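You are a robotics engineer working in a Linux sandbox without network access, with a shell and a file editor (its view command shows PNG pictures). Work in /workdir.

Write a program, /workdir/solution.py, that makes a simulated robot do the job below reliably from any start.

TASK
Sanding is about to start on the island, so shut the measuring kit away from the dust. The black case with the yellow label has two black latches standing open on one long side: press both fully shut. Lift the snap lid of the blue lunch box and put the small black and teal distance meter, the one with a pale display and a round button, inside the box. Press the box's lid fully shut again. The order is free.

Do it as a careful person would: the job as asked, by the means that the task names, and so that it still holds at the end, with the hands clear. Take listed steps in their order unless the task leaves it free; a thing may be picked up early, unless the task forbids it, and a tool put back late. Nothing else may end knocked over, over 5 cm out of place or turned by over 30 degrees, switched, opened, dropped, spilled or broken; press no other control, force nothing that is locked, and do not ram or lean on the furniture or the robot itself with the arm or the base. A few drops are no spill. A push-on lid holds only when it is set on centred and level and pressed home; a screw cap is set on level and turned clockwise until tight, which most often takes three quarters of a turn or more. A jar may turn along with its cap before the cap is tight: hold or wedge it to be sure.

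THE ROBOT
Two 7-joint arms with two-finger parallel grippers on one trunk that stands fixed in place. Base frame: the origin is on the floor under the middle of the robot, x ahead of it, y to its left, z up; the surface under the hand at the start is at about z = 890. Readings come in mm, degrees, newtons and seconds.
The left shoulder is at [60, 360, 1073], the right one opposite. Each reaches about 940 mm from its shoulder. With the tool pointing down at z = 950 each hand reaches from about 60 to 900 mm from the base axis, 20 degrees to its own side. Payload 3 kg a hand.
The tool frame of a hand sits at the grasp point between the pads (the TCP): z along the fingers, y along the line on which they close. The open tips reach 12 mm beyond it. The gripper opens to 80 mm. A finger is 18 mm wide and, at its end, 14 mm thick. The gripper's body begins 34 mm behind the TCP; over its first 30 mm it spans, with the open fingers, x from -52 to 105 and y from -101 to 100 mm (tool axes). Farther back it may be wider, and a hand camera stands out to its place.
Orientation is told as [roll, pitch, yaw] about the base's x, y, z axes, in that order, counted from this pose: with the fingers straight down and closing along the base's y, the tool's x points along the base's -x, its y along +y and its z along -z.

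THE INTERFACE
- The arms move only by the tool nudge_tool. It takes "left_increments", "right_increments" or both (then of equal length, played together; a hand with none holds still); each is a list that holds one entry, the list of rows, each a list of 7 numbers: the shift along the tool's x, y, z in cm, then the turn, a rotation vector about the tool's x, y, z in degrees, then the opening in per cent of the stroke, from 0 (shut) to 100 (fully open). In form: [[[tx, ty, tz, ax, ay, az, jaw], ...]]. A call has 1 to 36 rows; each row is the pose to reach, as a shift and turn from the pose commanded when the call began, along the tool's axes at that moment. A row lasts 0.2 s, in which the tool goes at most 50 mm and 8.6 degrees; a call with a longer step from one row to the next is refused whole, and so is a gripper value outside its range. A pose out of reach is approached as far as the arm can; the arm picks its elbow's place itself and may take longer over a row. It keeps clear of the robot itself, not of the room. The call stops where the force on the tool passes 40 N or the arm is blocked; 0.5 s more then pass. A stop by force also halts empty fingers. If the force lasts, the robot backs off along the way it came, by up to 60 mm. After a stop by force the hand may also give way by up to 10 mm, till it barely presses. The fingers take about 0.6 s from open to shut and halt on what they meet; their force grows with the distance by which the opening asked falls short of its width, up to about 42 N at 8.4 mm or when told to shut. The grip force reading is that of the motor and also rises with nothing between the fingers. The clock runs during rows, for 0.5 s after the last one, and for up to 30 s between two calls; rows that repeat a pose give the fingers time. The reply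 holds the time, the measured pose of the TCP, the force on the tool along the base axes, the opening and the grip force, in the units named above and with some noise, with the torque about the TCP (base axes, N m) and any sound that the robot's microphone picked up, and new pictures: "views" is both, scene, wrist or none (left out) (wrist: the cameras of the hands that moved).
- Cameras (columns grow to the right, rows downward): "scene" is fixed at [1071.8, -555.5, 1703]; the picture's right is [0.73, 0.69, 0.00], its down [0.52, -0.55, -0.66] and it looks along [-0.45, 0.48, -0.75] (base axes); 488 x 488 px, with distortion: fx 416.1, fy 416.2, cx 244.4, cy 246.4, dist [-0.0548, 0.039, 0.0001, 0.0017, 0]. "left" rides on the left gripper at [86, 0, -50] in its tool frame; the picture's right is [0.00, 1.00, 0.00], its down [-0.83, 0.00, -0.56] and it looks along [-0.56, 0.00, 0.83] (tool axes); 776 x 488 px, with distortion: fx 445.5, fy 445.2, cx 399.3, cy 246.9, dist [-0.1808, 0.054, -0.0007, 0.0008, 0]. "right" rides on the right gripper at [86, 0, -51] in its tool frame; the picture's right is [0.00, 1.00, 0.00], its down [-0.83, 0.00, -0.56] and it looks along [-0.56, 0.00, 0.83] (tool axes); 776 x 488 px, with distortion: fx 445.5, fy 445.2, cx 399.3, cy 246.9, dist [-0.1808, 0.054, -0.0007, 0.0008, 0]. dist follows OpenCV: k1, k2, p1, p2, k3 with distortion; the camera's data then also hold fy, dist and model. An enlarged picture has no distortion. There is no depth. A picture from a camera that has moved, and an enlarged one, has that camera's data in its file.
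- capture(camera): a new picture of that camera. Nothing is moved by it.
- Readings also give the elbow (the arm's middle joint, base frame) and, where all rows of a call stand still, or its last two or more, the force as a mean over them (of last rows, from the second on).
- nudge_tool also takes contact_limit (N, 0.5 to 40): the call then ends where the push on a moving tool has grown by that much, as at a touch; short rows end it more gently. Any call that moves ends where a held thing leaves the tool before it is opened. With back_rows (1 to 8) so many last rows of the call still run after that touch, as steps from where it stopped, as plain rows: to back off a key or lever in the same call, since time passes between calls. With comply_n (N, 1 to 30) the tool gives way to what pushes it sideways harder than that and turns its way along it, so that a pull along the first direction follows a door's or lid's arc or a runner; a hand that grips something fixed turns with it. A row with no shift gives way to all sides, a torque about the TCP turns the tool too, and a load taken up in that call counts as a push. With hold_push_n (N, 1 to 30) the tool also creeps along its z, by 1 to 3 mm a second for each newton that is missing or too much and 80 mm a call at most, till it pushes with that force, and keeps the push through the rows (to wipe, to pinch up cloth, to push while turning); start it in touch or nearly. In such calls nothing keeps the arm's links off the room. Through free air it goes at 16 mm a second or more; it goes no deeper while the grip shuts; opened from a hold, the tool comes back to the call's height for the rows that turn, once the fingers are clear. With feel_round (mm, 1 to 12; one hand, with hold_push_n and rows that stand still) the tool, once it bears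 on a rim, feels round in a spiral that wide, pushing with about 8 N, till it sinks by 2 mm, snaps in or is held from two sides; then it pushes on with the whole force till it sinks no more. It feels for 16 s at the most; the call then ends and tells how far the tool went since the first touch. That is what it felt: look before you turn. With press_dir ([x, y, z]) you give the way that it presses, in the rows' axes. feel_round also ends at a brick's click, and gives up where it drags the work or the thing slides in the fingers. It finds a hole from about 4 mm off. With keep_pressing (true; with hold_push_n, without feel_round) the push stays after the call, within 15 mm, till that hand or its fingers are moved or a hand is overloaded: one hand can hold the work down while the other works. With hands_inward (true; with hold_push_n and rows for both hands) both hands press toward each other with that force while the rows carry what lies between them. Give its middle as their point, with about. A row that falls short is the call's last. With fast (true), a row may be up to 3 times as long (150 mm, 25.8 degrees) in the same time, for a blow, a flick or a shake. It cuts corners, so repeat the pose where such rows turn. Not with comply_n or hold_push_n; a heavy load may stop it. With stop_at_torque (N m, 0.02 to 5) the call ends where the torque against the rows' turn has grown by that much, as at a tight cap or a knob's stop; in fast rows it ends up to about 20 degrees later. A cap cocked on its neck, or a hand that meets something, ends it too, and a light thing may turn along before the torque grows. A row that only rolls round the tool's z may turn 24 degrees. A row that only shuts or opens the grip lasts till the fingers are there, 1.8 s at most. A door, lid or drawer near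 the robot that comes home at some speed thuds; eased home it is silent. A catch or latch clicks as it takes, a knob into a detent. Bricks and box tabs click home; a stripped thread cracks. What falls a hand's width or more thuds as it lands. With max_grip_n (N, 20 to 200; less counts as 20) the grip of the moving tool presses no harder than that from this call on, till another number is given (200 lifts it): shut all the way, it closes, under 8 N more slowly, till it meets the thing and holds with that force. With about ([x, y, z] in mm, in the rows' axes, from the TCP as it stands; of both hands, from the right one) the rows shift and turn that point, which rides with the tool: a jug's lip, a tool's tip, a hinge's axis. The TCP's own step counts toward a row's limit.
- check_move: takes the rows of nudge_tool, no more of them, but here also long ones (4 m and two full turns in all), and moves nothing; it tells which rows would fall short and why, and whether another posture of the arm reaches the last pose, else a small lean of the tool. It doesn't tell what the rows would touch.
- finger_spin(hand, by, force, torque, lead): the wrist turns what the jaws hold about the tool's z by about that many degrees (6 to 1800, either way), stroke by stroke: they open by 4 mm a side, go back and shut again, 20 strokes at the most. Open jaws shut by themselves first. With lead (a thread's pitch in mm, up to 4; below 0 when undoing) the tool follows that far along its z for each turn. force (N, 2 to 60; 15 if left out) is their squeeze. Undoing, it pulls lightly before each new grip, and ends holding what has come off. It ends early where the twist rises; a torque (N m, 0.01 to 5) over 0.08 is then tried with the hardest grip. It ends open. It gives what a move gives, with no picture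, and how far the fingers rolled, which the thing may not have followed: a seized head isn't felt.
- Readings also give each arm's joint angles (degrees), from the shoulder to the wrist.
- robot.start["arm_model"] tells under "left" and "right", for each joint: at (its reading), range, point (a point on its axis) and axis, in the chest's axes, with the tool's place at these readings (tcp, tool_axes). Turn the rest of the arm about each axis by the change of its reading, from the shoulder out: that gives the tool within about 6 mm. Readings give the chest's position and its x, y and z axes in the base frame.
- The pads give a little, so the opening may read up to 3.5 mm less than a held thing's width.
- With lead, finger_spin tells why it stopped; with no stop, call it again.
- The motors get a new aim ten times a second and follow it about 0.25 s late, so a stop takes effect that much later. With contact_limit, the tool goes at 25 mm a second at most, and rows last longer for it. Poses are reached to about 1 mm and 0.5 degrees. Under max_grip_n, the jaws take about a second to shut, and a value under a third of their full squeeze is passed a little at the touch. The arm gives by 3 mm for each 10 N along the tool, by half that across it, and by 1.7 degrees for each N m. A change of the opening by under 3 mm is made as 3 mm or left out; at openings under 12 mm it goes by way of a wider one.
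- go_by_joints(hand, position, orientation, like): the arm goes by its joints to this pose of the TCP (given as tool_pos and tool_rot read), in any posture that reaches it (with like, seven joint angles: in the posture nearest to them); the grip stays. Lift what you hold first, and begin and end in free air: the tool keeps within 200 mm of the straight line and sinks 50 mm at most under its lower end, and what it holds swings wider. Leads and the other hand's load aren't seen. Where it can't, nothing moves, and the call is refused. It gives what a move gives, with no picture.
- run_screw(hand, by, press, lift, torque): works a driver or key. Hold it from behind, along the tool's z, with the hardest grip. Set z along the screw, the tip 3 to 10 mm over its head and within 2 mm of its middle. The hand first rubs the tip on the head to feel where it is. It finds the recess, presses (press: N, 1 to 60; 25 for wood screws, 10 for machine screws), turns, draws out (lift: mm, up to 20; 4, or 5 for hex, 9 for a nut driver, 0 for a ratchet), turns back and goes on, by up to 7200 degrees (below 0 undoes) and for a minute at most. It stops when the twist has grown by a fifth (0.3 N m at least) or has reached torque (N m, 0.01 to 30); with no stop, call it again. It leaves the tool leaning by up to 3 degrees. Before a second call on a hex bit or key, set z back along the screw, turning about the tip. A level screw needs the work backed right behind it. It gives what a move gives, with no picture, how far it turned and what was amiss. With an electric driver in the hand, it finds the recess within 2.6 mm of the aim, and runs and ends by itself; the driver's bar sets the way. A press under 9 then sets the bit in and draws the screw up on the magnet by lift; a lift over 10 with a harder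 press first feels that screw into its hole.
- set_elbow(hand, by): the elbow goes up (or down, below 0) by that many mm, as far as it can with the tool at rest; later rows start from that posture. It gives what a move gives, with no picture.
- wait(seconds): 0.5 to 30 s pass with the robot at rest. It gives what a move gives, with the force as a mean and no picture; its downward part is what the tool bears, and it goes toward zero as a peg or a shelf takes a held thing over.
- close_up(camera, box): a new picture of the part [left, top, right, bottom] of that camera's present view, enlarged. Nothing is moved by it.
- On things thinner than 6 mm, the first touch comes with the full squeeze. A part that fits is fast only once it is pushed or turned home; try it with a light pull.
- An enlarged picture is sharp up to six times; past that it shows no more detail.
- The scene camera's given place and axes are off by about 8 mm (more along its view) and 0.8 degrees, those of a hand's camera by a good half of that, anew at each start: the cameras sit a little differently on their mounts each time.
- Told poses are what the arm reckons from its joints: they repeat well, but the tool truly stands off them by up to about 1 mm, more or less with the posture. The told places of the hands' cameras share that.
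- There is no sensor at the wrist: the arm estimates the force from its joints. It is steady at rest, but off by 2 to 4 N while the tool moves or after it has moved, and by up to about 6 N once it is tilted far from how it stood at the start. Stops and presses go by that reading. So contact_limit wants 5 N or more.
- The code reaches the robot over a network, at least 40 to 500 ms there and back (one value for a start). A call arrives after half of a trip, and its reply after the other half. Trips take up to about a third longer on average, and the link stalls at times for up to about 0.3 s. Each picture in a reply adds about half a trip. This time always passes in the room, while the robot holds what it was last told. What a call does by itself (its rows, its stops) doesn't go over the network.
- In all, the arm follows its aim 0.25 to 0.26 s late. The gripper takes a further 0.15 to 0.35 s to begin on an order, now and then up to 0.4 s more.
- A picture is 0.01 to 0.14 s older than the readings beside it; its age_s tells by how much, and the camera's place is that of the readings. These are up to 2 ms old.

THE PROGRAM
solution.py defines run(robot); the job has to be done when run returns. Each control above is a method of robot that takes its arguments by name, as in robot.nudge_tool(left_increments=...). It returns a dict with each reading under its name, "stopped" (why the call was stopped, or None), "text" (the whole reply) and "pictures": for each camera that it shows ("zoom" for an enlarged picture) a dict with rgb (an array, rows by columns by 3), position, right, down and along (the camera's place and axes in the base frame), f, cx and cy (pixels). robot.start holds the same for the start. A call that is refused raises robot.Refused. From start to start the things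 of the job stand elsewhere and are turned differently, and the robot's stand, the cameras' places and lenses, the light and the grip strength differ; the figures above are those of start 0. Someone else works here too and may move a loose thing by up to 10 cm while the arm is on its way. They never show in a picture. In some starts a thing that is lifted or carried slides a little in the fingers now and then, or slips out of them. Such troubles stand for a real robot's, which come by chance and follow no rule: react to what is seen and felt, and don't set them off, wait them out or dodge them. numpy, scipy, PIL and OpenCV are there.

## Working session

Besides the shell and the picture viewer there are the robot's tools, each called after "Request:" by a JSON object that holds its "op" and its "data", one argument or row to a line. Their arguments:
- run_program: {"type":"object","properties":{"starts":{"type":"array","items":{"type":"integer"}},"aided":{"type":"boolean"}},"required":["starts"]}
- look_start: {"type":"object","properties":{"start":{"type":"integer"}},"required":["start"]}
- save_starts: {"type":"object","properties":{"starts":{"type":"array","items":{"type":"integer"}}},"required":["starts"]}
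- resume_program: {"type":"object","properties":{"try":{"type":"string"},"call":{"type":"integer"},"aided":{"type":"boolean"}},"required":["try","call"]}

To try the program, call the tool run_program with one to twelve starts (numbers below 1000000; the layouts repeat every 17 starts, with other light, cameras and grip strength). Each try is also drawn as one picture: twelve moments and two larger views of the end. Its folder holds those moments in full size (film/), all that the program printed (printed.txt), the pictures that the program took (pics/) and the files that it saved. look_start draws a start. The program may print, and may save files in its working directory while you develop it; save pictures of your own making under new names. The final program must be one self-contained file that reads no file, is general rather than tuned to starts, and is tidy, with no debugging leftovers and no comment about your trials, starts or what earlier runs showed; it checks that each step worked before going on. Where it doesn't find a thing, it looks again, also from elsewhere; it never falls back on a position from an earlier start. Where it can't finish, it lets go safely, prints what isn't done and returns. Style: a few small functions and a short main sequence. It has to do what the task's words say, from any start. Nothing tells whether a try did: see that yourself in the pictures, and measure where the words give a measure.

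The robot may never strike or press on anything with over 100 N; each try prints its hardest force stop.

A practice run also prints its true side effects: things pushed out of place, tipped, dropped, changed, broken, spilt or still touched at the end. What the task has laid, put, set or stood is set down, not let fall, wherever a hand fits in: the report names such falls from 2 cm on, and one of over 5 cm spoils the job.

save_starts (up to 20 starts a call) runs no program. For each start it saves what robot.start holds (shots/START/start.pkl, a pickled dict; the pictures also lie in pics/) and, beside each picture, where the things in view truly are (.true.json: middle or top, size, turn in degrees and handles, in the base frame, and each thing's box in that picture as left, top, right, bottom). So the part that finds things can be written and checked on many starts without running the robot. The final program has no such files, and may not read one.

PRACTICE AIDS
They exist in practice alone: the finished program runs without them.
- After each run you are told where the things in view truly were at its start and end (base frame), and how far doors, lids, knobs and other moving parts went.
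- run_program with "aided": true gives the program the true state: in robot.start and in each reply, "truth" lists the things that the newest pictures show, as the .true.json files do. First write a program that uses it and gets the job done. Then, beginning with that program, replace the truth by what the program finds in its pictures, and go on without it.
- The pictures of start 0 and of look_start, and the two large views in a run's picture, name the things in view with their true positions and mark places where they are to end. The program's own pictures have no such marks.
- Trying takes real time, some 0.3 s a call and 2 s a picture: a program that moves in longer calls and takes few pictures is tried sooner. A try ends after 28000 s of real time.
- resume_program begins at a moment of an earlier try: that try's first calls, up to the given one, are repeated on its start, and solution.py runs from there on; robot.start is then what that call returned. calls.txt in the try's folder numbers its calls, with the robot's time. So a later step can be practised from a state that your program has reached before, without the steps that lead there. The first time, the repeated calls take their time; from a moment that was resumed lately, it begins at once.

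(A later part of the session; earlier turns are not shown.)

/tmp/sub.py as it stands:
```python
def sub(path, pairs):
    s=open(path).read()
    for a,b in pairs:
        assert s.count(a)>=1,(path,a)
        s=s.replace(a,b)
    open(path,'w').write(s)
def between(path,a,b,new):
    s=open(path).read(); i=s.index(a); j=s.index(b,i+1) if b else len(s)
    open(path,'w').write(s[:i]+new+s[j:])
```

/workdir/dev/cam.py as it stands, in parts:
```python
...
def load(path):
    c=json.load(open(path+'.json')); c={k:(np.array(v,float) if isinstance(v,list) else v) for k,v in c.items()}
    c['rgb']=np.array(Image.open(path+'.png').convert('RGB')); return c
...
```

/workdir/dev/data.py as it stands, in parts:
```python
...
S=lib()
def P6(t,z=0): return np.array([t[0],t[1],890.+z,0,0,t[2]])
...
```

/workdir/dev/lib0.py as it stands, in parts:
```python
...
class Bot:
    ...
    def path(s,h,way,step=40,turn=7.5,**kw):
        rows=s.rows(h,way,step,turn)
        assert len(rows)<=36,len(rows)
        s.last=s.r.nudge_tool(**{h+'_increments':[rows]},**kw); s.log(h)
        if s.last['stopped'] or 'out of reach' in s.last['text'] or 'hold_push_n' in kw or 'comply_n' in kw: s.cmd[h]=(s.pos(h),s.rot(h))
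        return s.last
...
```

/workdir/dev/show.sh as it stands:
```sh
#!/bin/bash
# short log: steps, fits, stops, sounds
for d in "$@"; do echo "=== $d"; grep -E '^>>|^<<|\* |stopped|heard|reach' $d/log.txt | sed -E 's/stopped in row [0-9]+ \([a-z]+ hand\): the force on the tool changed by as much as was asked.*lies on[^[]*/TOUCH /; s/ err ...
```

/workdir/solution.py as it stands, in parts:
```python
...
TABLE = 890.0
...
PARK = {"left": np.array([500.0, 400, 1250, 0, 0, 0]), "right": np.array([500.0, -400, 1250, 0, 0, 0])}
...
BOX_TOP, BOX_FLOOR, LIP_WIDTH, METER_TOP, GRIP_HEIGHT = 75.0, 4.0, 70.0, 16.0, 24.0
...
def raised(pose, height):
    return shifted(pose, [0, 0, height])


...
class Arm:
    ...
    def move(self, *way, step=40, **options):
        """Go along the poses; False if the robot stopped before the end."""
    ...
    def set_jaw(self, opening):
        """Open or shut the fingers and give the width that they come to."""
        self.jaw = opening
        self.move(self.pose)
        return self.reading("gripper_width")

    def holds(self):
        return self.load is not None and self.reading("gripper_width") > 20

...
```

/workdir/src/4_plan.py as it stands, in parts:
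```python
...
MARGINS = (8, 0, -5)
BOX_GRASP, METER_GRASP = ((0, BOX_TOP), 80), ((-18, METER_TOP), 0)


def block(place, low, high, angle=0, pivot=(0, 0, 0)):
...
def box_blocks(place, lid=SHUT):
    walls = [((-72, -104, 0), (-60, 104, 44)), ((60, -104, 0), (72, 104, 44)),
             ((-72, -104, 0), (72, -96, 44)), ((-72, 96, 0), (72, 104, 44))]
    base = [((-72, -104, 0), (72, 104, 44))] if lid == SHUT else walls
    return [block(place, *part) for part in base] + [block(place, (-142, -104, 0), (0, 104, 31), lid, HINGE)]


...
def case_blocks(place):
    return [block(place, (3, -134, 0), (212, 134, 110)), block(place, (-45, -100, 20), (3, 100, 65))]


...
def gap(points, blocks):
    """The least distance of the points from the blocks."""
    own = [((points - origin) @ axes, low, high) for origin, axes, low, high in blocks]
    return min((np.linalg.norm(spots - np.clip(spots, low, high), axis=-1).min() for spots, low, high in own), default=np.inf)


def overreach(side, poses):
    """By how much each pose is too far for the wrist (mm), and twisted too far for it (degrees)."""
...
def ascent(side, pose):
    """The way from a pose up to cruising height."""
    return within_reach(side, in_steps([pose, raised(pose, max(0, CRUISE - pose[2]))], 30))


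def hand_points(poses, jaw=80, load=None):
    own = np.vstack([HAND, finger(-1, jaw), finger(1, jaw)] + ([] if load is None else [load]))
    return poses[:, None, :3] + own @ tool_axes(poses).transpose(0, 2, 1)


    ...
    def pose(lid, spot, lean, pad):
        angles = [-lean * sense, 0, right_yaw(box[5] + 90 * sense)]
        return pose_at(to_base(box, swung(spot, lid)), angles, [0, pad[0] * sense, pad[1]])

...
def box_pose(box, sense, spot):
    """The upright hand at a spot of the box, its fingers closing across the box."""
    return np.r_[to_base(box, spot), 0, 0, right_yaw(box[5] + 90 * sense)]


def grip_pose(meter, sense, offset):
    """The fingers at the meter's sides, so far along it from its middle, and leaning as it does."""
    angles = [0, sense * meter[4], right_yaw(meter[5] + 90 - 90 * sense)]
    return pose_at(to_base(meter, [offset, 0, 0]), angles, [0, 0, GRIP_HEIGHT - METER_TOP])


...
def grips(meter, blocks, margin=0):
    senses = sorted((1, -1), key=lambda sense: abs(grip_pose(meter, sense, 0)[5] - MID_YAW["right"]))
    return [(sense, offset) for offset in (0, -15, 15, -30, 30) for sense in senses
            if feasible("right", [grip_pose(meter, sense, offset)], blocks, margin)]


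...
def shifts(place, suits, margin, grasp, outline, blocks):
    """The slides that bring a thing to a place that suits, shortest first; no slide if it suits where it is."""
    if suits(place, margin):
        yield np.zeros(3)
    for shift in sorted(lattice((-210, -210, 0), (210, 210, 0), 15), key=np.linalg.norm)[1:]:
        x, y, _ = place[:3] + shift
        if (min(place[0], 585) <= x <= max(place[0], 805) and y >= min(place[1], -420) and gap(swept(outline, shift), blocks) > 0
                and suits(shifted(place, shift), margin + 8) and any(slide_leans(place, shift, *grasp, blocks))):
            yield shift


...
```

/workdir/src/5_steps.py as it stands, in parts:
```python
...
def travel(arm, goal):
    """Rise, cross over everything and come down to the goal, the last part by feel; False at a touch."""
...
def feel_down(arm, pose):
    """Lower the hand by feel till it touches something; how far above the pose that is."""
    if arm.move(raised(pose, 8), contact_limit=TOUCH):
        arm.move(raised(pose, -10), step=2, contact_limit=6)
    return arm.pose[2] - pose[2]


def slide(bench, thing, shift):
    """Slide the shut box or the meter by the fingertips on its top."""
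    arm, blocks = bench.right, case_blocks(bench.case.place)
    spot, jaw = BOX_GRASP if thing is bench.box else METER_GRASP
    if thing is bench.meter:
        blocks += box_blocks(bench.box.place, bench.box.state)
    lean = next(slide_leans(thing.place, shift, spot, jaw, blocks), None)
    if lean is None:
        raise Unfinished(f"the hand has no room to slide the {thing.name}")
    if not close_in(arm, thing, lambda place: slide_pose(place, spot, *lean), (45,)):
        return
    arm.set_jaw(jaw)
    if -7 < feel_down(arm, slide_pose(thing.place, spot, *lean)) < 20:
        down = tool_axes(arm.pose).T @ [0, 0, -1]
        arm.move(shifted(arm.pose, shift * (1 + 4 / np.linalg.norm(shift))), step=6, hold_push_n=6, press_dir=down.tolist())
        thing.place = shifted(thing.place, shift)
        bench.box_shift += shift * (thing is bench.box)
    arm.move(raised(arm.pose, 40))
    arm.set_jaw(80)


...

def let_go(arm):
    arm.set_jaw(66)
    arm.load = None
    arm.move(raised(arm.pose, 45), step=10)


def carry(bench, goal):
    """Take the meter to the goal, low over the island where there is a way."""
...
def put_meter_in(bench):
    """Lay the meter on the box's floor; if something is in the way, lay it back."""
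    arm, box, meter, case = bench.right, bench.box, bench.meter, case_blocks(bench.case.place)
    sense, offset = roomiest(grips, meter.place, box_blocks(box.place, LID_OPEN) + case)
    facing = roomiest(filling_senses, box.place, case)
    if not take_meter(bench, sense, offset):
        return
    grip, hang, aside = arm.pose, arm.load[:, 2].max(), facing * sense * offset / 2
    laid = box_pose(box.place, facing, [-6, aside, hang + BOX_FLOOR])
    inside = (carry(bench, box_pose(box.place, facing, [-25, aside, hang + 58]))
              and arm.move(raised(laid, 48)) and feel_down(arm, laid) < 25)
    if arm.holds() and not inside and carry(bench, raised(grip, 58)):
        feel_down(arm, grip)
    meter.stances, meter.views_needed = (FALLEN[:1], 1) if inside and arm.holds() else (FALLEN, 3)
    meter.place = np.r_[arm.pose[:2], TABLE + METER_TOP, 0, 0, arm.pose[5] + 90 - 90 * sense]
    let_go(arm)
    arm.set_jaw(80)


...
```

Request:
{"op": "run_program", "data": {
  "starts": [3,7,12,2,13,16],
  "aided": true
}}

```text
start 3: the program ran to its end; ended at 430 s after 128 calls; force stops 0; side effects: distance meter was dropped, not set down; distance meter was let fall 5 cm into its place; picture: runs/027_start3/film.png
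truly, at the start (base frame, mm): laser case left latch middle [673.0, 221.0, 942.0], turned to 70.0 degrees (shut 0.0, open 70.0); laser case right latch middle [673.0, 59.0, 942.0], turned to 70.0 degrees (shut 0.0, open 70.0); lunch box lid middle [776.0, -341.0, 957.0], turned to -0.0 degrees (shut 0.0, open 105.0); distance meter middle [592.0, -226.0, 906.0], turned 165.0 degrees; lunch box middle [779.0, -341.0, 911.0], turned -97.0 degrees; laser case lid middle [800.0, 140.0, 986.0], turned to -0.0 degrees (shut 0.0, open 105.0); distance meter measure button middle [563.0, -218.0, 926.0], slid to -0.0 (shut 0.0, open 4.0); laser case middle [786.0, 140.0, 922.0], turned -90.0 degrees
truly, at the end (base frame, mm): laser case left latch middle [673.0, 221.0, 942.0], turned to 70.0 degrees (shut 0.0, open 70.0); laser case right latch middle [673.0, 59.0, 942.0], turned to 70.0 degrees (shut 0.0, open 70.0); lunch box lid middle [773.0, -341.0, 957.0], turned to -0.0 degrees (shut 0.0, open 105.0); lunch box middle [776.0, -342.0, 911.0], turned -97.0 degrees
truly, parts that move: laser case left latch turns from 0 (shut) to 70 (open) degrees: 70 at the start, 70 to 70 on the way, 70 at the end; laser case right latch turns from 0 (shut) to 70 (open) degrees: 70 at the start, 70 to 70 on the way, 70 at the end; lunch box lid turns from 0 (shut) to 105 (open) degrees: -0 at the start, -0 to 105 on the way, -0 at the end; laser case lid turns from 0 (shut) to 105 (open) degrees: -0 at the start, -0 to -0 on the way, -0 at the end; distance meter measure button slides from 0 (shut) to 4 (open) mm: -0 at the start, -0 to 1.2 on the way, -0 at the end; third gable blank hole mark slides from 0 (shut) to 9 (open) mm: 0 at the start, 0 to 0 on the way, 0 at the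 end; first island cupboard left door turns from 0 (shut) to 88 (open) degrees: 0 at the start, 0 to 0 on the way, 0 at the end; yellow tape measure hook slides from 0 (shut) to 75 (open) mm: -0 at the start, -0 to -0 on the way, -0 at the end

start 7: the program ran to its end; ended at 133 s after 47 calls; force stops 0; side effects: none; picture: runs/027_start7/film.png
truly, at the start (base frame, mm): laser case left latch middle [673.0, 221.0, 942.0], turned to 70.0 degrees (shut 0.0, open 70.0); laser case right latch middle [673.0, 59.0, 942.0], turned to 70.0 degrees (shut 0.0, open 70.0); lunch box lid middle [763.0, -289.0, 957.0], turned to -0.0 degrees (shut 0.0, open 105.0); distance meter middle [562.0, -178.0, 906.0], turned 60.0 degrees; lunch box middle [765.0, -287.0, 911.0], turned -37.0 degrees; distance meter measure button middle [577.0, -152.0, 926.0], slid to -0.0 (shut 0.0, open 4.0); laser case lid middle [800.0, 140.0, 986.0], turned to -0.0 degrees (shut 0.0, open 105.0)
truly, at the end (base frame, mm): laser case left latch middle [673.0, 221.0, 942.0], turned to 70.0 degrees (shut 0.0, open 70.0); laser case right latch middle [673.0, 59.0, 942.0], turned to 70.0 degrees (shut 0.0, open 70.0); lunch box lid middle [833.0, -199.0, 1000.0], turned to 105.0 degrees (shut 0.0, open 105.0); distance meter middle [719.0, -270.0, 932.0], turned -13.0 degrees; lunch box middle [765.0, -288.0, 911.0], turned -38.0 degrees; distance meter measure button middle [753.0, -278.0, 940.0], slid to -0.0 (shut 0.0, open 4.0)
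truly, parts that move: laser case left latch turns from 0 (shut) to 70 (open) degrees: 70 at the start, 70 to 70 on the way, 70 at the end; laser case right latch turns from 0 (shut) to 70 (open) degrees: 70 at the start, 70 to 70 on the way, 70 at the end; lunch box lid turns from 0 (shut) to 105 (open) degrees: -0 at the start, -0 to 105 on the way, 105 at the end; distance meter measure button slides from 0 (shut) to 4 (open) mm: -0 at the start, -0 to -0 on the way, -0 at the end; laser case lid turns from 0 (shut) to 105 (open) degrees: -0 at the start, -0 to -0 on the way, -0 at the end; third gable blank hole mark slides from 0 (shut) to 9 (open) mm: 0 at the start, 0 to 0 on the way, 0 at the end; yellow tape measure hook slides from 0 (shut) to 75 (open) mm: -0 at the start, -0 to -0 on the way, -0 at the end; first island cupboard left door turns from 0 (shut) to 88 (open) degrees: 0 at the start, 0 to 0 on the way, 0 at the end
Not done (pack box): the hand has no room to work on the lunch box and the distance meter

start 12: the program ran to its end; ended at 175 s after 61 calls; force stops 0; side effects: distance meter was let fall 4 cm into its place; picture: runs/027_start12/film.png
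truly, at the start (base frame, mm): laser case left latch middle [673.0, 221.0, 942.0], turned to 70.0 degrees (shut 0.0, open 70.0); laser case right latch middle [673.0, 59.0, 942.0], turned to 70.0 degrees (shut 0.0, open 70.0); lunch box lid middle [754.0, -284.0, 957.0], turned to -0.0 degrees (shut 0.0, open 105.0); distance meter middle [560.0, -74.0, 906.0], turned -96.0 degrees; lunch box middle [756.0, -286.0, 911.0], turned -142.0 degrees; laser case lid middle [800.0, 140.0, 986.0], turned to -0.0 degrees (shut 0.0, open 105.0); laser case middle [786.0, 140.0, 922.0], turned -90.0 degrees; distance meter measure button middle [557.0, -104.0, 926.0], slid to -0.0 (shut 0.0, open 4.0)
truly, at the end (base frame, mm): laser case left latch middle [673.0, 221.0, 942.0], turned to 70.0 degrees (shut 0.0, open 70.0); laser case right latch middle [673.0, 59.0, 942.0], turned to 70.0 degrees (shut 0.0, open 70.0); lunch box lid middle [755.0, -284.0, 957.0], turned to -0.0 degrees (shut 0.0, open 105.0); lunch box middle [756.0, -286.0, 911.0], turned -143.0 degrees
truly, parts that move: laser case left latch turns from 0 (shut) to 70 (open) degrees: 70 at the start, 70 to 70 on the way, 70 at the end; laser case right latch turns from 0 (shut) to 70 (open) degrees: 70 at the start, 70 to 70 on the way, 70 at the end; lunch box lid turns from 0 (shut) to 105 (open) degrees: -0 at the start, -0 to 105 on the way, -0 at the end; laser case lid turns from 0 (shut) to 105 (open) degrees: -0 at the start, -0 to -0 on the way, -0 at the end; distance meter measure button slides from 0 (shut) to 4 (open) mm: -0 at the start, -0 to -0 on the way, -0 at the end; third gable blank hole mark slides from 0 (shut) to 9 (open) mm: 0 at the start, 0 to 0 on the way, 0 at the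 end; yellow tape measure hook slides from 0 (shut) to 75 (open) mm: -0 at the start, -0 to -0 on the way, -0 at the end; first island cupboard left door turns from 0 (shut) to 88 (open) degrees: 0 at the start, 0 to 0 on the way, 0 at the end

start 2: the program ran to its end; ended at 182 s after 61 calls; force stops 0; side effects: distance meter was let fall 3 cm into its place; picture: runs/027_start2/film.png
truly, at the start (base frame, mm): laser case left latch middle [673.0, 171.0, 942.0], turned to 70.0 degrees (shut 0.0, open 70.0); laser case right latch middle [673.0, 9.0, 942.0], turned to 70.0 degrees (shut 0.0, open 70.0); lunch box lid middle [624.0, -409.0, 957.0], turned to -0.0 degrees (shut 0.0, open 105.0); distance meter middle [604.0, -104.0, 906.0], turned 82.0 degrees; lunch box middle [624.0, -412.0, 911.0], turned 174.0 degrees; laser case lid middle [800.0, 90.0, 986.0], turned to -0.0 degrees (shut 0.0, open 105.0); laser case middle [786.0, 90.0, 922.0], turned -90.0 degrees; distance meter measure button middle [608.0, -74.0, 926.0], slid to -0.0 (shut 0.0, open 4.0); third gable blank hole mark middle [902.0, 367.0, 907.0], slid to 0.0 (shut 0.0, open 9.0); gable blank middle [860.0, 430.0, 899.0], turned -88.0 degrees
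truly, at the end (base frame, mm): laser case left latch middle [673.0, 171.0, 942.0], turned to 70.0 degrees (shut 0.0, open 70.0); laser case right latch middle [673.0, 9.0, 942.0], turned to 70.0 degrees (shut 0.0, open 70.0); lunch box lid middle [626.0, -406.0, 957.0], turned to -0.0 degrees (shut 0.0, open 105.0); distance meter middle [625.0, -391.0, 921.0], turned -1.0 degrees; lunch box middle [625.0, -409.0, 911.0], turned 175.0 degrees; distance meter measure button middle [655.0, -412.0, 921.0], slid to -0.0 (shut 0.0, open 4.0)
truly, parts that move: laser case left latch turns from 0 (shut) to 70 (open) degrees: 70 at the start, 70 to 70 on the way, 70 at the end; laser case right latch turns from 0 (shut) to 70 (open) degrees: 70 at the start, 70 to 70 on the way, 70 at the end; lunch box lid turns from 0 (shut) to 105 (open) degrees: -0 at the start, -0 to 105 on the way, -0 at the end; laser case lid turns from 0 (shut) to 105 (open) degrees: -0 at the start, -0 to -0 on the way, -0 at the end; distance meter measure button slides from 0 (shut) to 4 (open) mm: -0 at the start, -0 to -0 on the way, -0 at the end; third gable blank hole mark slides from 0 (shut) to 9 (open) mm: 0 at the start, 0 to 0 on the way, 0 at the end; first island cupboard left door turns from 0 (shut) to 88 (open) degrees: 0 at the start, 0 to 0 on the way, 0 at the end

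start 13: the program ran to its end; ended at 184 s after 61 calls; force stops 0; side effects: distance meter was let fall 5 cm into its place; picture: runs/027_start13/film.png
truly, at the start (base frame, mm): laser case left latch middle [673.0, 221.0, 942.0], turned to 70.0 degrees (shut 0.0, open 70.0); laser case right latch middle [673.0, 59.0, 942.0], turned to 70.0 degrees (shut 0.0, open 70.0); lunch box lid middle [774.0, -297.0, 957.0], turned to -0.0 degrees (shut 0.0, open 105.0); distance meter middle [594.0, -53.0, 906.0], turned -68.0 degrees; lunch box middle [775.0, -299.0, 911.0], turned -150.0 degrees; laser case lid middle [800.0, 140.0, 986.0], turned to -0.0 degrees (shut 0.0, open 105.0); distance meter measure button middle [605.0, -81.0, 926.0], slid to -0.0 (shut 0.0, open 4.0); laser case middle [786.0, 140.0, 922.0], turned -90.0 degrees
truly, at the end (base frame, mm): laser case left latch middle [673.0, 221.0, 942.0], turned to 70.0 degrees (shut 0.0, open 70.0); laser case right latch middle [673.0, 59.0, 942.0], turned to 70.0 degrees (shut 0.0, open 70.0); lunch box lid middle [771.0, -295.0, 957.0], turned to -0.0 degrees (shut 0.0, open 105.0); distance meter middle [781.0, -323.0, 915.0], turned -151.0 degrees; lunch box middle [773.0, -297.0, 911.0], turned -150.0 degrees; distance meter measure button middle [754.0, -338.0, 899.0], slid to 1.3 (shut 0.0, open 4.0)
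truly, parts that move: laser case left latch turns from 0 (shut) to 70 (open) degrees: 70 at the start, 70 to 70 on the way, 70 at the end; laser case right latch turns from 0 (shut) to 70 (open) degrees: 70 at the start, 70 to 70 on the way, 70 at the end; lunch box lid turns from 0 (shut) to 105 (open) degrees: -0 at the start, -0 to 105 on the way, -0 at the end; laser case lid turns from 0 (shut) to 105 (open) degrees: -0 at the start, -0 to -0 on the way, -0 at the end; distance meter measure button slides from 0 (shut) to 4 (open) mm: -0 at the start, -0 to 1.3 on the way, 1.3 at the end; third gable blank hole mark slides from 0 (shut) to 9 (open) mm: 0 at the start, 0 to 0 on the way, 0 at the end; yellow tape measure hook slides from 0 (shut) to 75 (open) mm: -0 at the start, -0 to -0 on the way, -0 at the end; first island cupboard left door turns from 0 (shut) to 88 (open) degrees: 0 at the start, 0 to 0 on the way, 0 at the end

start 16: the program ran to its end; ended at 260 s after 82 calls; force stops 0; side effects: none; picture: runs/027_start16/film.png
truly, at the start (base frame, mm): laser case left latch middle [673.0, 171.0, 942.0], turned to 70.0 degrees (shut 0.0, open 70.0); laser case right latch middle [673.0, 9.0, 942.0], turned to 70.0 degrees (shut 0.0, open 70.0); lunch box lid middle [664.0, -397.0, 957.0], turned to -0.0 degrees (shut 0.0, open 105.0); distance meter middle [664.0, -194.0, 906.0], turned -56.0 degrees; lunch box middle [665.0, -399.0, 911.0], turned -156.0 degrees; distance meter measure button middle [681.0, -219.0, 926.0], slid to -0.0 (shut 0.0, open 4.0); laser case lid middle [800.0, 90.0, 986.0], turned to -0.0 degrees (shut 0.0, open 105.0); laser case middle [786.0, 90.0, 922.0], turned -90.0 degrees
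truly, at the end (base frame, mm): laser case left latch middle [673.0, 171.0, 942.0], turned to 70.0 degrees (shut 0.0, open 70.0); laser case right latch middle [673.0, 9.0, 942.0], turned to 70.0 degrees (shut 0.0, open 70.0); lunch box lid middle [662.0, -391.0, 957.0], turned to -0.0 degrees (shut 0.0, open 105.0); distance meter middle [654.0, -369.0, 910.0], turned -155.0 degrees; lunch box middle [663.0, -393.0, 911.0], turned -157.0 degrees
truly, parts that move: laser case left latch turns from 0 (shut) to 70 (open) degrees: 70 at the start, 70 to 70 on the way, 70 at the end; laser case right latch turns from 0 (shut) to 70 (open) degrees: 70 at the start, 70 to 70 on the way, 70 at the end; lunch box lid turns from 0 (shut) to 105 (open) degrees: -0 at the start, -0 to 105 on the way, -0 at the end; distance meter measure button slides from 0 (shut) to 4 (open) mm: -0 at the start, -0 to -0 on the way, -0 at the end; laser case lid turns from 0 (shut) to 105 (open) degrees: -0 at the start, -0 to -0 on the way, -0 at the end; third gable blank hole mark slides from 0 (shut) to 9 (open) mm: 0 at the start, 0 to 0 on the way, 0 at the end; first island cupboard left door turns from 0 (shut) to 88 (open) degrees: 0 at the start, 0 to 0 on the way, 0 at the end
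```

```bash
cd /workdir && for s in 3 7 12 2 13 16; do echo == $s; W=150 dev/show.sh runs/027_start$s | sed -n '/DROP/,$p' | grep -v "box True" | grep -v '^t ' | sed -E 's/, 0\.0, 0\.0,/,/' | sed '/shut_lid/,$d' | head -24; done
```

```text
== 3
>> DROP 29 rel [-127.0, 50.0, 16.0] yaw -94 tilt 0 lid 105.0
   * spot v14 meter True [652.5, -276.6, 906.0, 256.2] True ERR [0.5, -4.5, -2.8] [(14.2, 0.28, '16/0/0'), (13.9, 0.29, '16/0/0'), (13.2, 0.
   * spot v15 meter True [653.4, -275.7, 906.0, 257.1] True ERR [-0.6, -3.8, -1.9] [(30.8, 0.32, '16/0/0'), (30.1, 0.31, '16/0/0'), (30.1, 0
   * spot v16 meter True [658.2, -277.0, 906.0, 262.8] True ERR [-0.2, 1.2, 3.8] [(45.4, 0.31, '16/0/0'), (45.4, 0.32, '16/0/0'), (45.2, 0.3
>> slide ['meter', [-30.0, 0.0, 0.0]]
   * confirm v17 meter False [658.2, -277.0, 906.0, 262.8] True ERR [79.2, 25.2, -2.2] [(5.3, 0.14, '16/0/0')]
<< close_in False
   * spot v19 meter True [638.6, -195.7, 906.0, 264.3] True ERR [-0.2, -1.4, -0.7] [(23.9, 0.43, '16/0/0'), (23.8, 0.43, '16/0/0'), (17.9, 0
   * spot v20 meter True [638.2, -196.0, 906.0, 264.8] True ERR [0.2, -1.8, -0.2] [(49.3, 0.46, '16/0/0'), (49.3, 0.47, '16/0/0'), (49.1, 0.
   * spot v21 meter True [638.5, -196.0, 906.0, 264.8] True ERR [0.1, -1.5, -0.2] [(72.6, 0.46, '16/0/0'), (72.6, 0.46, '16/0/0'), (72.5, 0.
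>> put_meter_in []
   * confirm v22 meter True [638.6, -194.2, 906.0, 264.8] True ERR [-1.7, -1.5, -0.2] [(22.1, 0.49, '16/0/0')]
   * confirm v23 meter True [639.2, -193.3, 906.0, 265.2] True ERR [-2.7, -1.0, 0.2] [(19.8, 0.45, '16/0/0')]
>> DROP 28 rel [-167.0, 54.0, 21.0] yaw -86 tilt 175 lid 105.0
   * spot v25 meter True [618.7, -269.3, 908.0, 180.0, 0.0, 88.5] False ERR [1.3, 0.8, -178.5] [(14.8, 0.39, '18/180/0'), (14.8, 0.39, '18/180/0'), (1
   * spot v26 meter True [617.8, -268.5, 908.0, 180.0, 0.0, 267.9] False ERR [0.5, -0.2, 0.9] [(30.3, 0.35, '18/180/0'), (30.3, 0.35, '18/180/0'), (25
   * spot v27 meter True [618.0, -269.5, 908.0, 180.0, 0.0, 88.2] False ERR [1.5, 0.0, -178.8] [(43.8, 0.33, '18/180/0'), (43.7, 0.33, '18/180/0'), (4
>> put_meter_in []
   * confirm v28 meter True [617.1, -268.2, 908.0, 180.0, 0.0, 87.6] False ERR [0.3, -0.9, -179.4] [(20.4, 0.4, '18/180/0')]
   * confirm v29 meter True [617.7, -266.5, 908.0, 180.0, 0.0, 88.0] False ERR [-1.5, -0.4, -179.0] [(24.9, 0.47, '18/180/0')]
>> DROP 7 rel [-8.0, 20.0, 31.0] yaw -84 tilt 90 lid 105.0
   * spot v31 meter True [781.4, -325.5, 908.0, 180.0, 0.0, 269.6] False ERR [4.4, 9.5, 0.5] [(19.0, 0.4, '18/180/0'), (19.0, 0.4, '18/180/0'), (17.0,
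   * spot v32 meter True [770.9, -320.4, 917.0, 90.0, 0.0, 449.1] False ERR [-0.6, -1.1, -179.9] [(31.5, 0.4, '27/90/0'), (29.9, 0.4, '27/90/0'), (29.
   * spot v33 meter True [771.1, -321.3, 917.0, 90.0, 0.0, 89.8] False ERR [0.3, -0.9, -179.1] [(42.6, 0.36, '27/90/0'), (41.5, 0.36, '27/90/0'), (41.
== 7
>> DROP -3 rel [-17.0, 49.0, 42.0] yaw -62 tilt 21 lid 105.0
   * spot v14 meter True [695.8, -263.5, 930.0, 0.0, 23.0, 154.5] True ERR [-24.1, 1.1, 167.5] [(14.7, 0.26, '40/0/23'), (14.3, 0.28, '50/0/35'), (14.
   * spot v15 meter True [720.6, -271.8, 930.0, 0.0, 23.0, -12.1] True ERR [1.9, -1.4, 0.8] [(26.3, 0.29, '40/0/23'), (26.2, 0.29, '40/0/23'), (25.4, 
   * spot v16 meter True [720.6, -270.5, 930.0, 0.0, 23.0, -13.9] True ERR [1.7, -0.1, -0.9] [(49.1, 0.34, '40/0/23'), (48.9, 0.34, '40/0/23'), (48.8,
== 12
>> DROP -4 rel [-2.0, 0.0, 31.0] yaw -77 tilt 90 lid 105.0
   * spot v14 meter True [763.4, -286.1, 908.0, 180.0, 0.0, 48.6] False ERR [-3.8, 7.8, 178.6] [(20.6, 0.42, '18/180/0'), (20.5, 0.42, '18/180/0'), (1
   * spot v15 meter True [757.2, -281.2, 917.0, 90.0, 0.0, 49.6] False ERR [-3.5, -0.1, 179.6] [(37.9, 0.47, '27/90/0'), (37.7, 0.47, '27/90/0'), (36.
   * spot v16 meter True [756.2, -283.6, 917.0, 90.0, 0.0, 228.9] False ERR [-1.1, 0.6, -1.1] [(58.3, 0.48, '27/90/0'), (57.8, 0.46, '27/90/0'), (57.7
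== 2
>> DROP -10 rel [-19.0, -2.0, 31.0] yaw 95 tilt 90 lid 105.0
   * spot v14 meter True [627.5, -379.6, 950.0, 176.5] True ERR [2.3, 13.4, 177.5] [(15.6, 0.31, '60/0/0'), (15.5, 0.31, '60/0/0'), (15.1, 0
   * spot v15 meter True [621.7, -394.7, 917.0, 90.0, 0.0, 178.6] False ERR [-3.3, -1.8, 179.6] [(27.1, 0.32, '27/90/0'), (26.6, 0.33, '27/90/0'), (26
   * spot v16 meter True [623.4, -394.7, 917.0, 90.0, 0.0, 178.8] False ERR [-1.6, -1.7, 179.8] [(49.1, 0.4, '27/90/0'), (49.0, 0.4, '27/90/0'), (48.8
== 13
>> DROP -7 rel [27.0, -6.0, 25.0] yaw -91 tilt 175 lid 105.0
   * spot v14 meter True [768.0, -315.6, 950.0, 209.7] True ERR [7.7, -12.8, 0.7] [(17.5, 0.31, '60/0/0'), (17.5, 0.31, '60/0/0'), (17.5, 0.
   * spot v15 meter True [779.7, -322.4, 908.0, 180.0, 0.0, 28.0] False ERR [0.9, -1.2, 179.0] [(34.2, 0.34, '18/180/0'), (34.2, 0.34, '18/180/0'), (3
   * spot v16 meter True [778.8, -322.4, 908.0, 180.0, 0.0, 29.0] False ERR [1.6, -1.6, 180.0] [(42.1, 0.28, '18/180/0'), (41.8, 0.28, '18/180/0'), (4
== 16
>> DROP 13 rel [-137.0, 7.0, 27.0] yaw -92 tilt 90 lid 105.0
   * spot v14 meter True [626.4, -266.4, 917.0, 90.0, 0.0, 200.8] False ERR [-9.0, -2.6, -0.1] [(17.8, 0.48, '27/90/0'), (17.8, 0.48, '27/90/0'), (13.
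   * spot v15 meter True [619.9, -269.5, 917.0, 90.0, 0.0, 381.0] False ERR [-1.7, -2.0, -180.0] [(39.4, 0.49, '27/90/0'), (39.4, 0.49, '27/90/0'), (3
   * spot v16 meter True [620.2, -269.3, 917.0, 90.0, 0.0, 200.7] False ERR [-2.1, -2.1, -0.3] [(51.4, 0.43, '27/90/0'), (51.3, 0.43, '27/90/0'), (51.
>> put_meter_in []
   * confirm v17 meter True [627.0, -268.8, 917.0, 90.0, 0.0, 201.2] False ERR [-8.6, -0.1, 0.2] [(13.8, 0.37, '27/90/0')]
   * confirm v18 meter True [628.1, -268.8, 917.0, 90.0, 0.0, 201.2] False ERR [-9.6, 0.3, 0.2] [(17.9, 0.44, '27/90/0')]
>> DROP 13 rel [-49.0, -1.0, 65.0] yaw -90 tilt 67 lid 105.0
   * spot v20 meter True [648.2, -358.0, 950.0, 23.7] True ERR [0.2, -13.3, 178.7] [(23.3, 0.44, '60/0/0'), (23.3, 0.44, '60/0/0'), (23.3, 0
   * spot v21 meter True [657.0, -365.6, 906.0, 205.4] True ERR [-4.6, -2.7, 0.4] [(49.8, 0.47, '16/0/0'), (49.7, 0.47, '16/0/0'), (49.7, 0.
   * spot v22 meter True [656.6, -368.0, 906.0, 203.7] True ERR [-3.2, -0.7, -1.3] [(78.3, 0.48, '16/0/0'), (78.2, 0.48, '16/0/0'), (78.1, 0
```

```bash
cd /workdir/dev && cat > t6.py <<'EOF'
from data import *
box=P6([765,-288,52.5]); m=np.array([720.6,-270.5,930,0,23,-13.9]); case=S.case_blocks(P6([683,140,0]))
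B=S.box_blocks(box,105)
for off in(-45,-30,-15,0,15,30,45):
    for s in(1,-1):
        g=S.grip_pose(m,s,off); P=S.hand_points(np.vstack([g[None],S.ascent('right',g)]))
        print(off,s,g.round(),np.round(S.overreach('right',g)),[round(S.gap(P,[b])) for b in B+case])
EOF
python t6.py
```

```text
-45 1 [ 683. -261.  955.    0.   23.  -14.] [-77. -93.] [6, 38, 117, 6, 4, 167, 205]
-45 -1 [ 683. -261.  955.    0.  -23.  166.] [-77. -43.] [6, 38, 69, 6, 4, 167, 205]
-30 1 [ 697. -265.  949.    0.   23.  -14.] [-65. -93.] [1, 32, 102, 8, 0, 170, 209]
-30 -1 [ 697. -265.  949.    0.  -23.  166.] [-65. -43.] [1, 29, 55, 8, 0, 170, 209]
-15 1 [ 710. -268.  943.    0.   23.  -14.] [-53. -93.] [0, 26, 87, 7, 0, 174, 213]
-15 -1 [ 710. -268.  943.    0.  -23.  166.] [-53. -43.] [0, 21, 41, 7, 0, 174, 213]
0 1 [ 724. -271.  937.    0.   23.  -14.] [-41. -94.] [0, 19, 72, 19, 0, 177, 219]
0 -1 [ 724. -271.  937.    0.  -23.  166.] [-41. -42.] [0, 13, 27, 19, 0, 177, 219]
15 1 [ 737. -275.  932.    0.   23.  -14.] [-28. -94.] [0, 12, 57, 32, 0, 180, 225]
15 -1 [ 737. -275.  932.    0.  -23.  166.] [-28. -42.] [0, 5, 13, 32, 0, 180, 225]
30 1 [ 750. -278.  926.    0.   23.  -14.] [-16. -94.] [4, 6, 43, 45, 0, 184, 232]
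30 -1 [ 750. -278.  926.    0.  -23.  166.] [-16. -42.] [4, 0, 0, 45, 0, 184, 232]
45 1 [ 764. -281.  920.    0.   23.  -14.] [ -4. -95.] [7, 0, 28, 54, 0, 187, 240]
45 -1 [ 764. -281.  920.    0.  -23.  166.] [ -4. -41.] [7, 0, 0, 54, 0, 187, 240]
```

```bash
cd /workdir && cat > /tmp/ed7.py <<'EOF'
import sys; sys.path.insert(0,'/tmp')
from sub import *
sub('src/4_plan.py',[
('''    return [(sense, offset) for offset in (0, -15, 15, -30, 30) for sense in senses
''','''    offsets = (0, -15, 15, -30, 30) + ((-45, 45) if margin < 0 else ())
    return [(sense, offset) for offset in offsets for sense in senses
'''),
('((-18, METER_TOP), 0)\n','((-18, METER_TOP), 0)\nNEAREST = {BOX_GRASP: 640, METER_GRASP: 585}\n'),
('min(place[0], 585)','min(place[0], NEAREST[grasp])'),
])
F='src/5_steps.py'
sub(F,[('''def let_go(arm):''','''def lower(arm, floor=0):
    """Lower the held meter by feel; how far above a floor of that height it comes to rest."""
    return feel_down(arm, np.r_[arm.pose[:2], TABLE + floor + arm.load[:, 2].max(), arm.pose[3:]])


def let_go(arm):'''),
('''    arm.move(raised(arm.pose, 45), step=10)
''','''    arm.move(raised(arm.pose, 45), step=10)
    arm.set_jaw(80)
'''),
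('''    laid = box_pose(box.place, facing, [-6, aside, hang + BOX_FLOOR])
    inside = (carry(bench, box_pose(box.place, facing, [-25, aside, hang + 58]))
              and arm.move(raised(laid, 48)) and feel_down(arm, laid) < 25)
    if arm.holds() and not inside and carry(bench, raised(grip, 58)):
        feel_down(arm, grip)
''','''    inside = (carry(bench, box_pose(box.place, facing, [-25, aside, hang + 58]))
              and arm.move(box_pose(box.place, facing, [-6, aside, hang + 52])) and lower(arm, BOX_FLOOR) < 25)
    if arm.holds() and not inside:
        carry(bench, raised(grip, 58))
        lower(arm)
'''),
('''    let_go(arm)
    arm.set_jaw(80)
''','''    let_go(arm)
'''),
('''        arm.set_jaw(80)
        travel(arm, PARK[arm.side])''','''            if arm.holds():
                lower(arm)
            let_go(arm)
        travel(arm, PARK[arm.side])'''),
])
EOF
python /tmp/ed7.py && dev/build.sh dev/overlay.py && sed -n '/^def lower/,/^def shut_lid/p' solution.py
```

```text
978 solution.py
def lower(arm, floor=0):
    """Lower the held meter by feel; how far above a floor of that height it comes to rest."""
    return feel_down(arm, np.r_[arm.pose[:2], TABLE + floor + arm.load[:, 2].max(), arm.pose[3:]])


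def let_go(arm):
    arm.set_jaw(66)
    arm.load = None
    arm.move(raised(arm.pose, 45), step=10)
    arm.set_jaw(80)


def carry(bench, goal):
    """Take the meter to the goal, low over the island where there is a way."""
    arm = bench.right
    blocks = box_blocks(bench.box.place, LID_OPEN) + case_blocks(bench.case.place)
    lifted = within_reach("right", np.r_[arm.pose[:2], goal[2], 0, 0, arm.pose[5]])
    way = low_way(lifted, goal, blocks, arm.load)
    return travel(arm, goal) if way is None else arm.move(lifted, *way, step=20)


def take_meter(bench, sense, offset):
    """Grip the meter by its sides; False if the fingers didn't get it."""
    arm, meter = bench.right, bench.meter
    if not close_in(arm, meter, lambda place: grip_pose(place, sense, offset), (100, 38)):
        return False
    grip = grip_pose(meter.place, sense, offset)
    if not arm.move(raised(grip, 30), grip, contact_limit=TOUCH) or arm.set_jaw(0) < 25:
        arm.set_jaw(80)
        return False
    arm.load = (filled(meter_blocks(meter.place)) - grip[:3]) @ tool_axes(grip)
    return True


def put_meter_in(bench):
    """Lay the meter on the box's floor; if something is in the way, lay it back."""
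    arm, box, meter, case = bench.right, bench.box, bench.meter, case_blocks(bench.case.place)
    sense, offset = roomiest(grips, meter.place, box_blocks(box.place, LID_OPEN) + case)
    facing = roomiest(filling_senses, box.place, case)
    if not take_meter(bench, sense, offset):
        return
    grip, hang, aside = arm.pose, arm.load[:, 2].max(), facing * sense * offset / 2
    inside = (carry(bench, box_pose(box.place, facing, [-25, aside, hang + 58]))
              and arm.move(box_pose(box.place, facing, [-6, aside, hang + 52])) and lower(arm, BOX_FLOOR) < 25)
    if arm.holds() and not inside:
        carry(bench, raised(grip, 58))
        lower(arm)
    meter.stances, meter.views_needed = (FALLEN[:1], 1) if inside and arm.holds() else (FALLEN, 3)
    meter.place = np.r_[arm.pose[:2], TABLE + METER_TOP, 0, 0, arm.pose[5] + 90 - 90 * sense]
    let_go(arm)


def shut_lid(bench):
```

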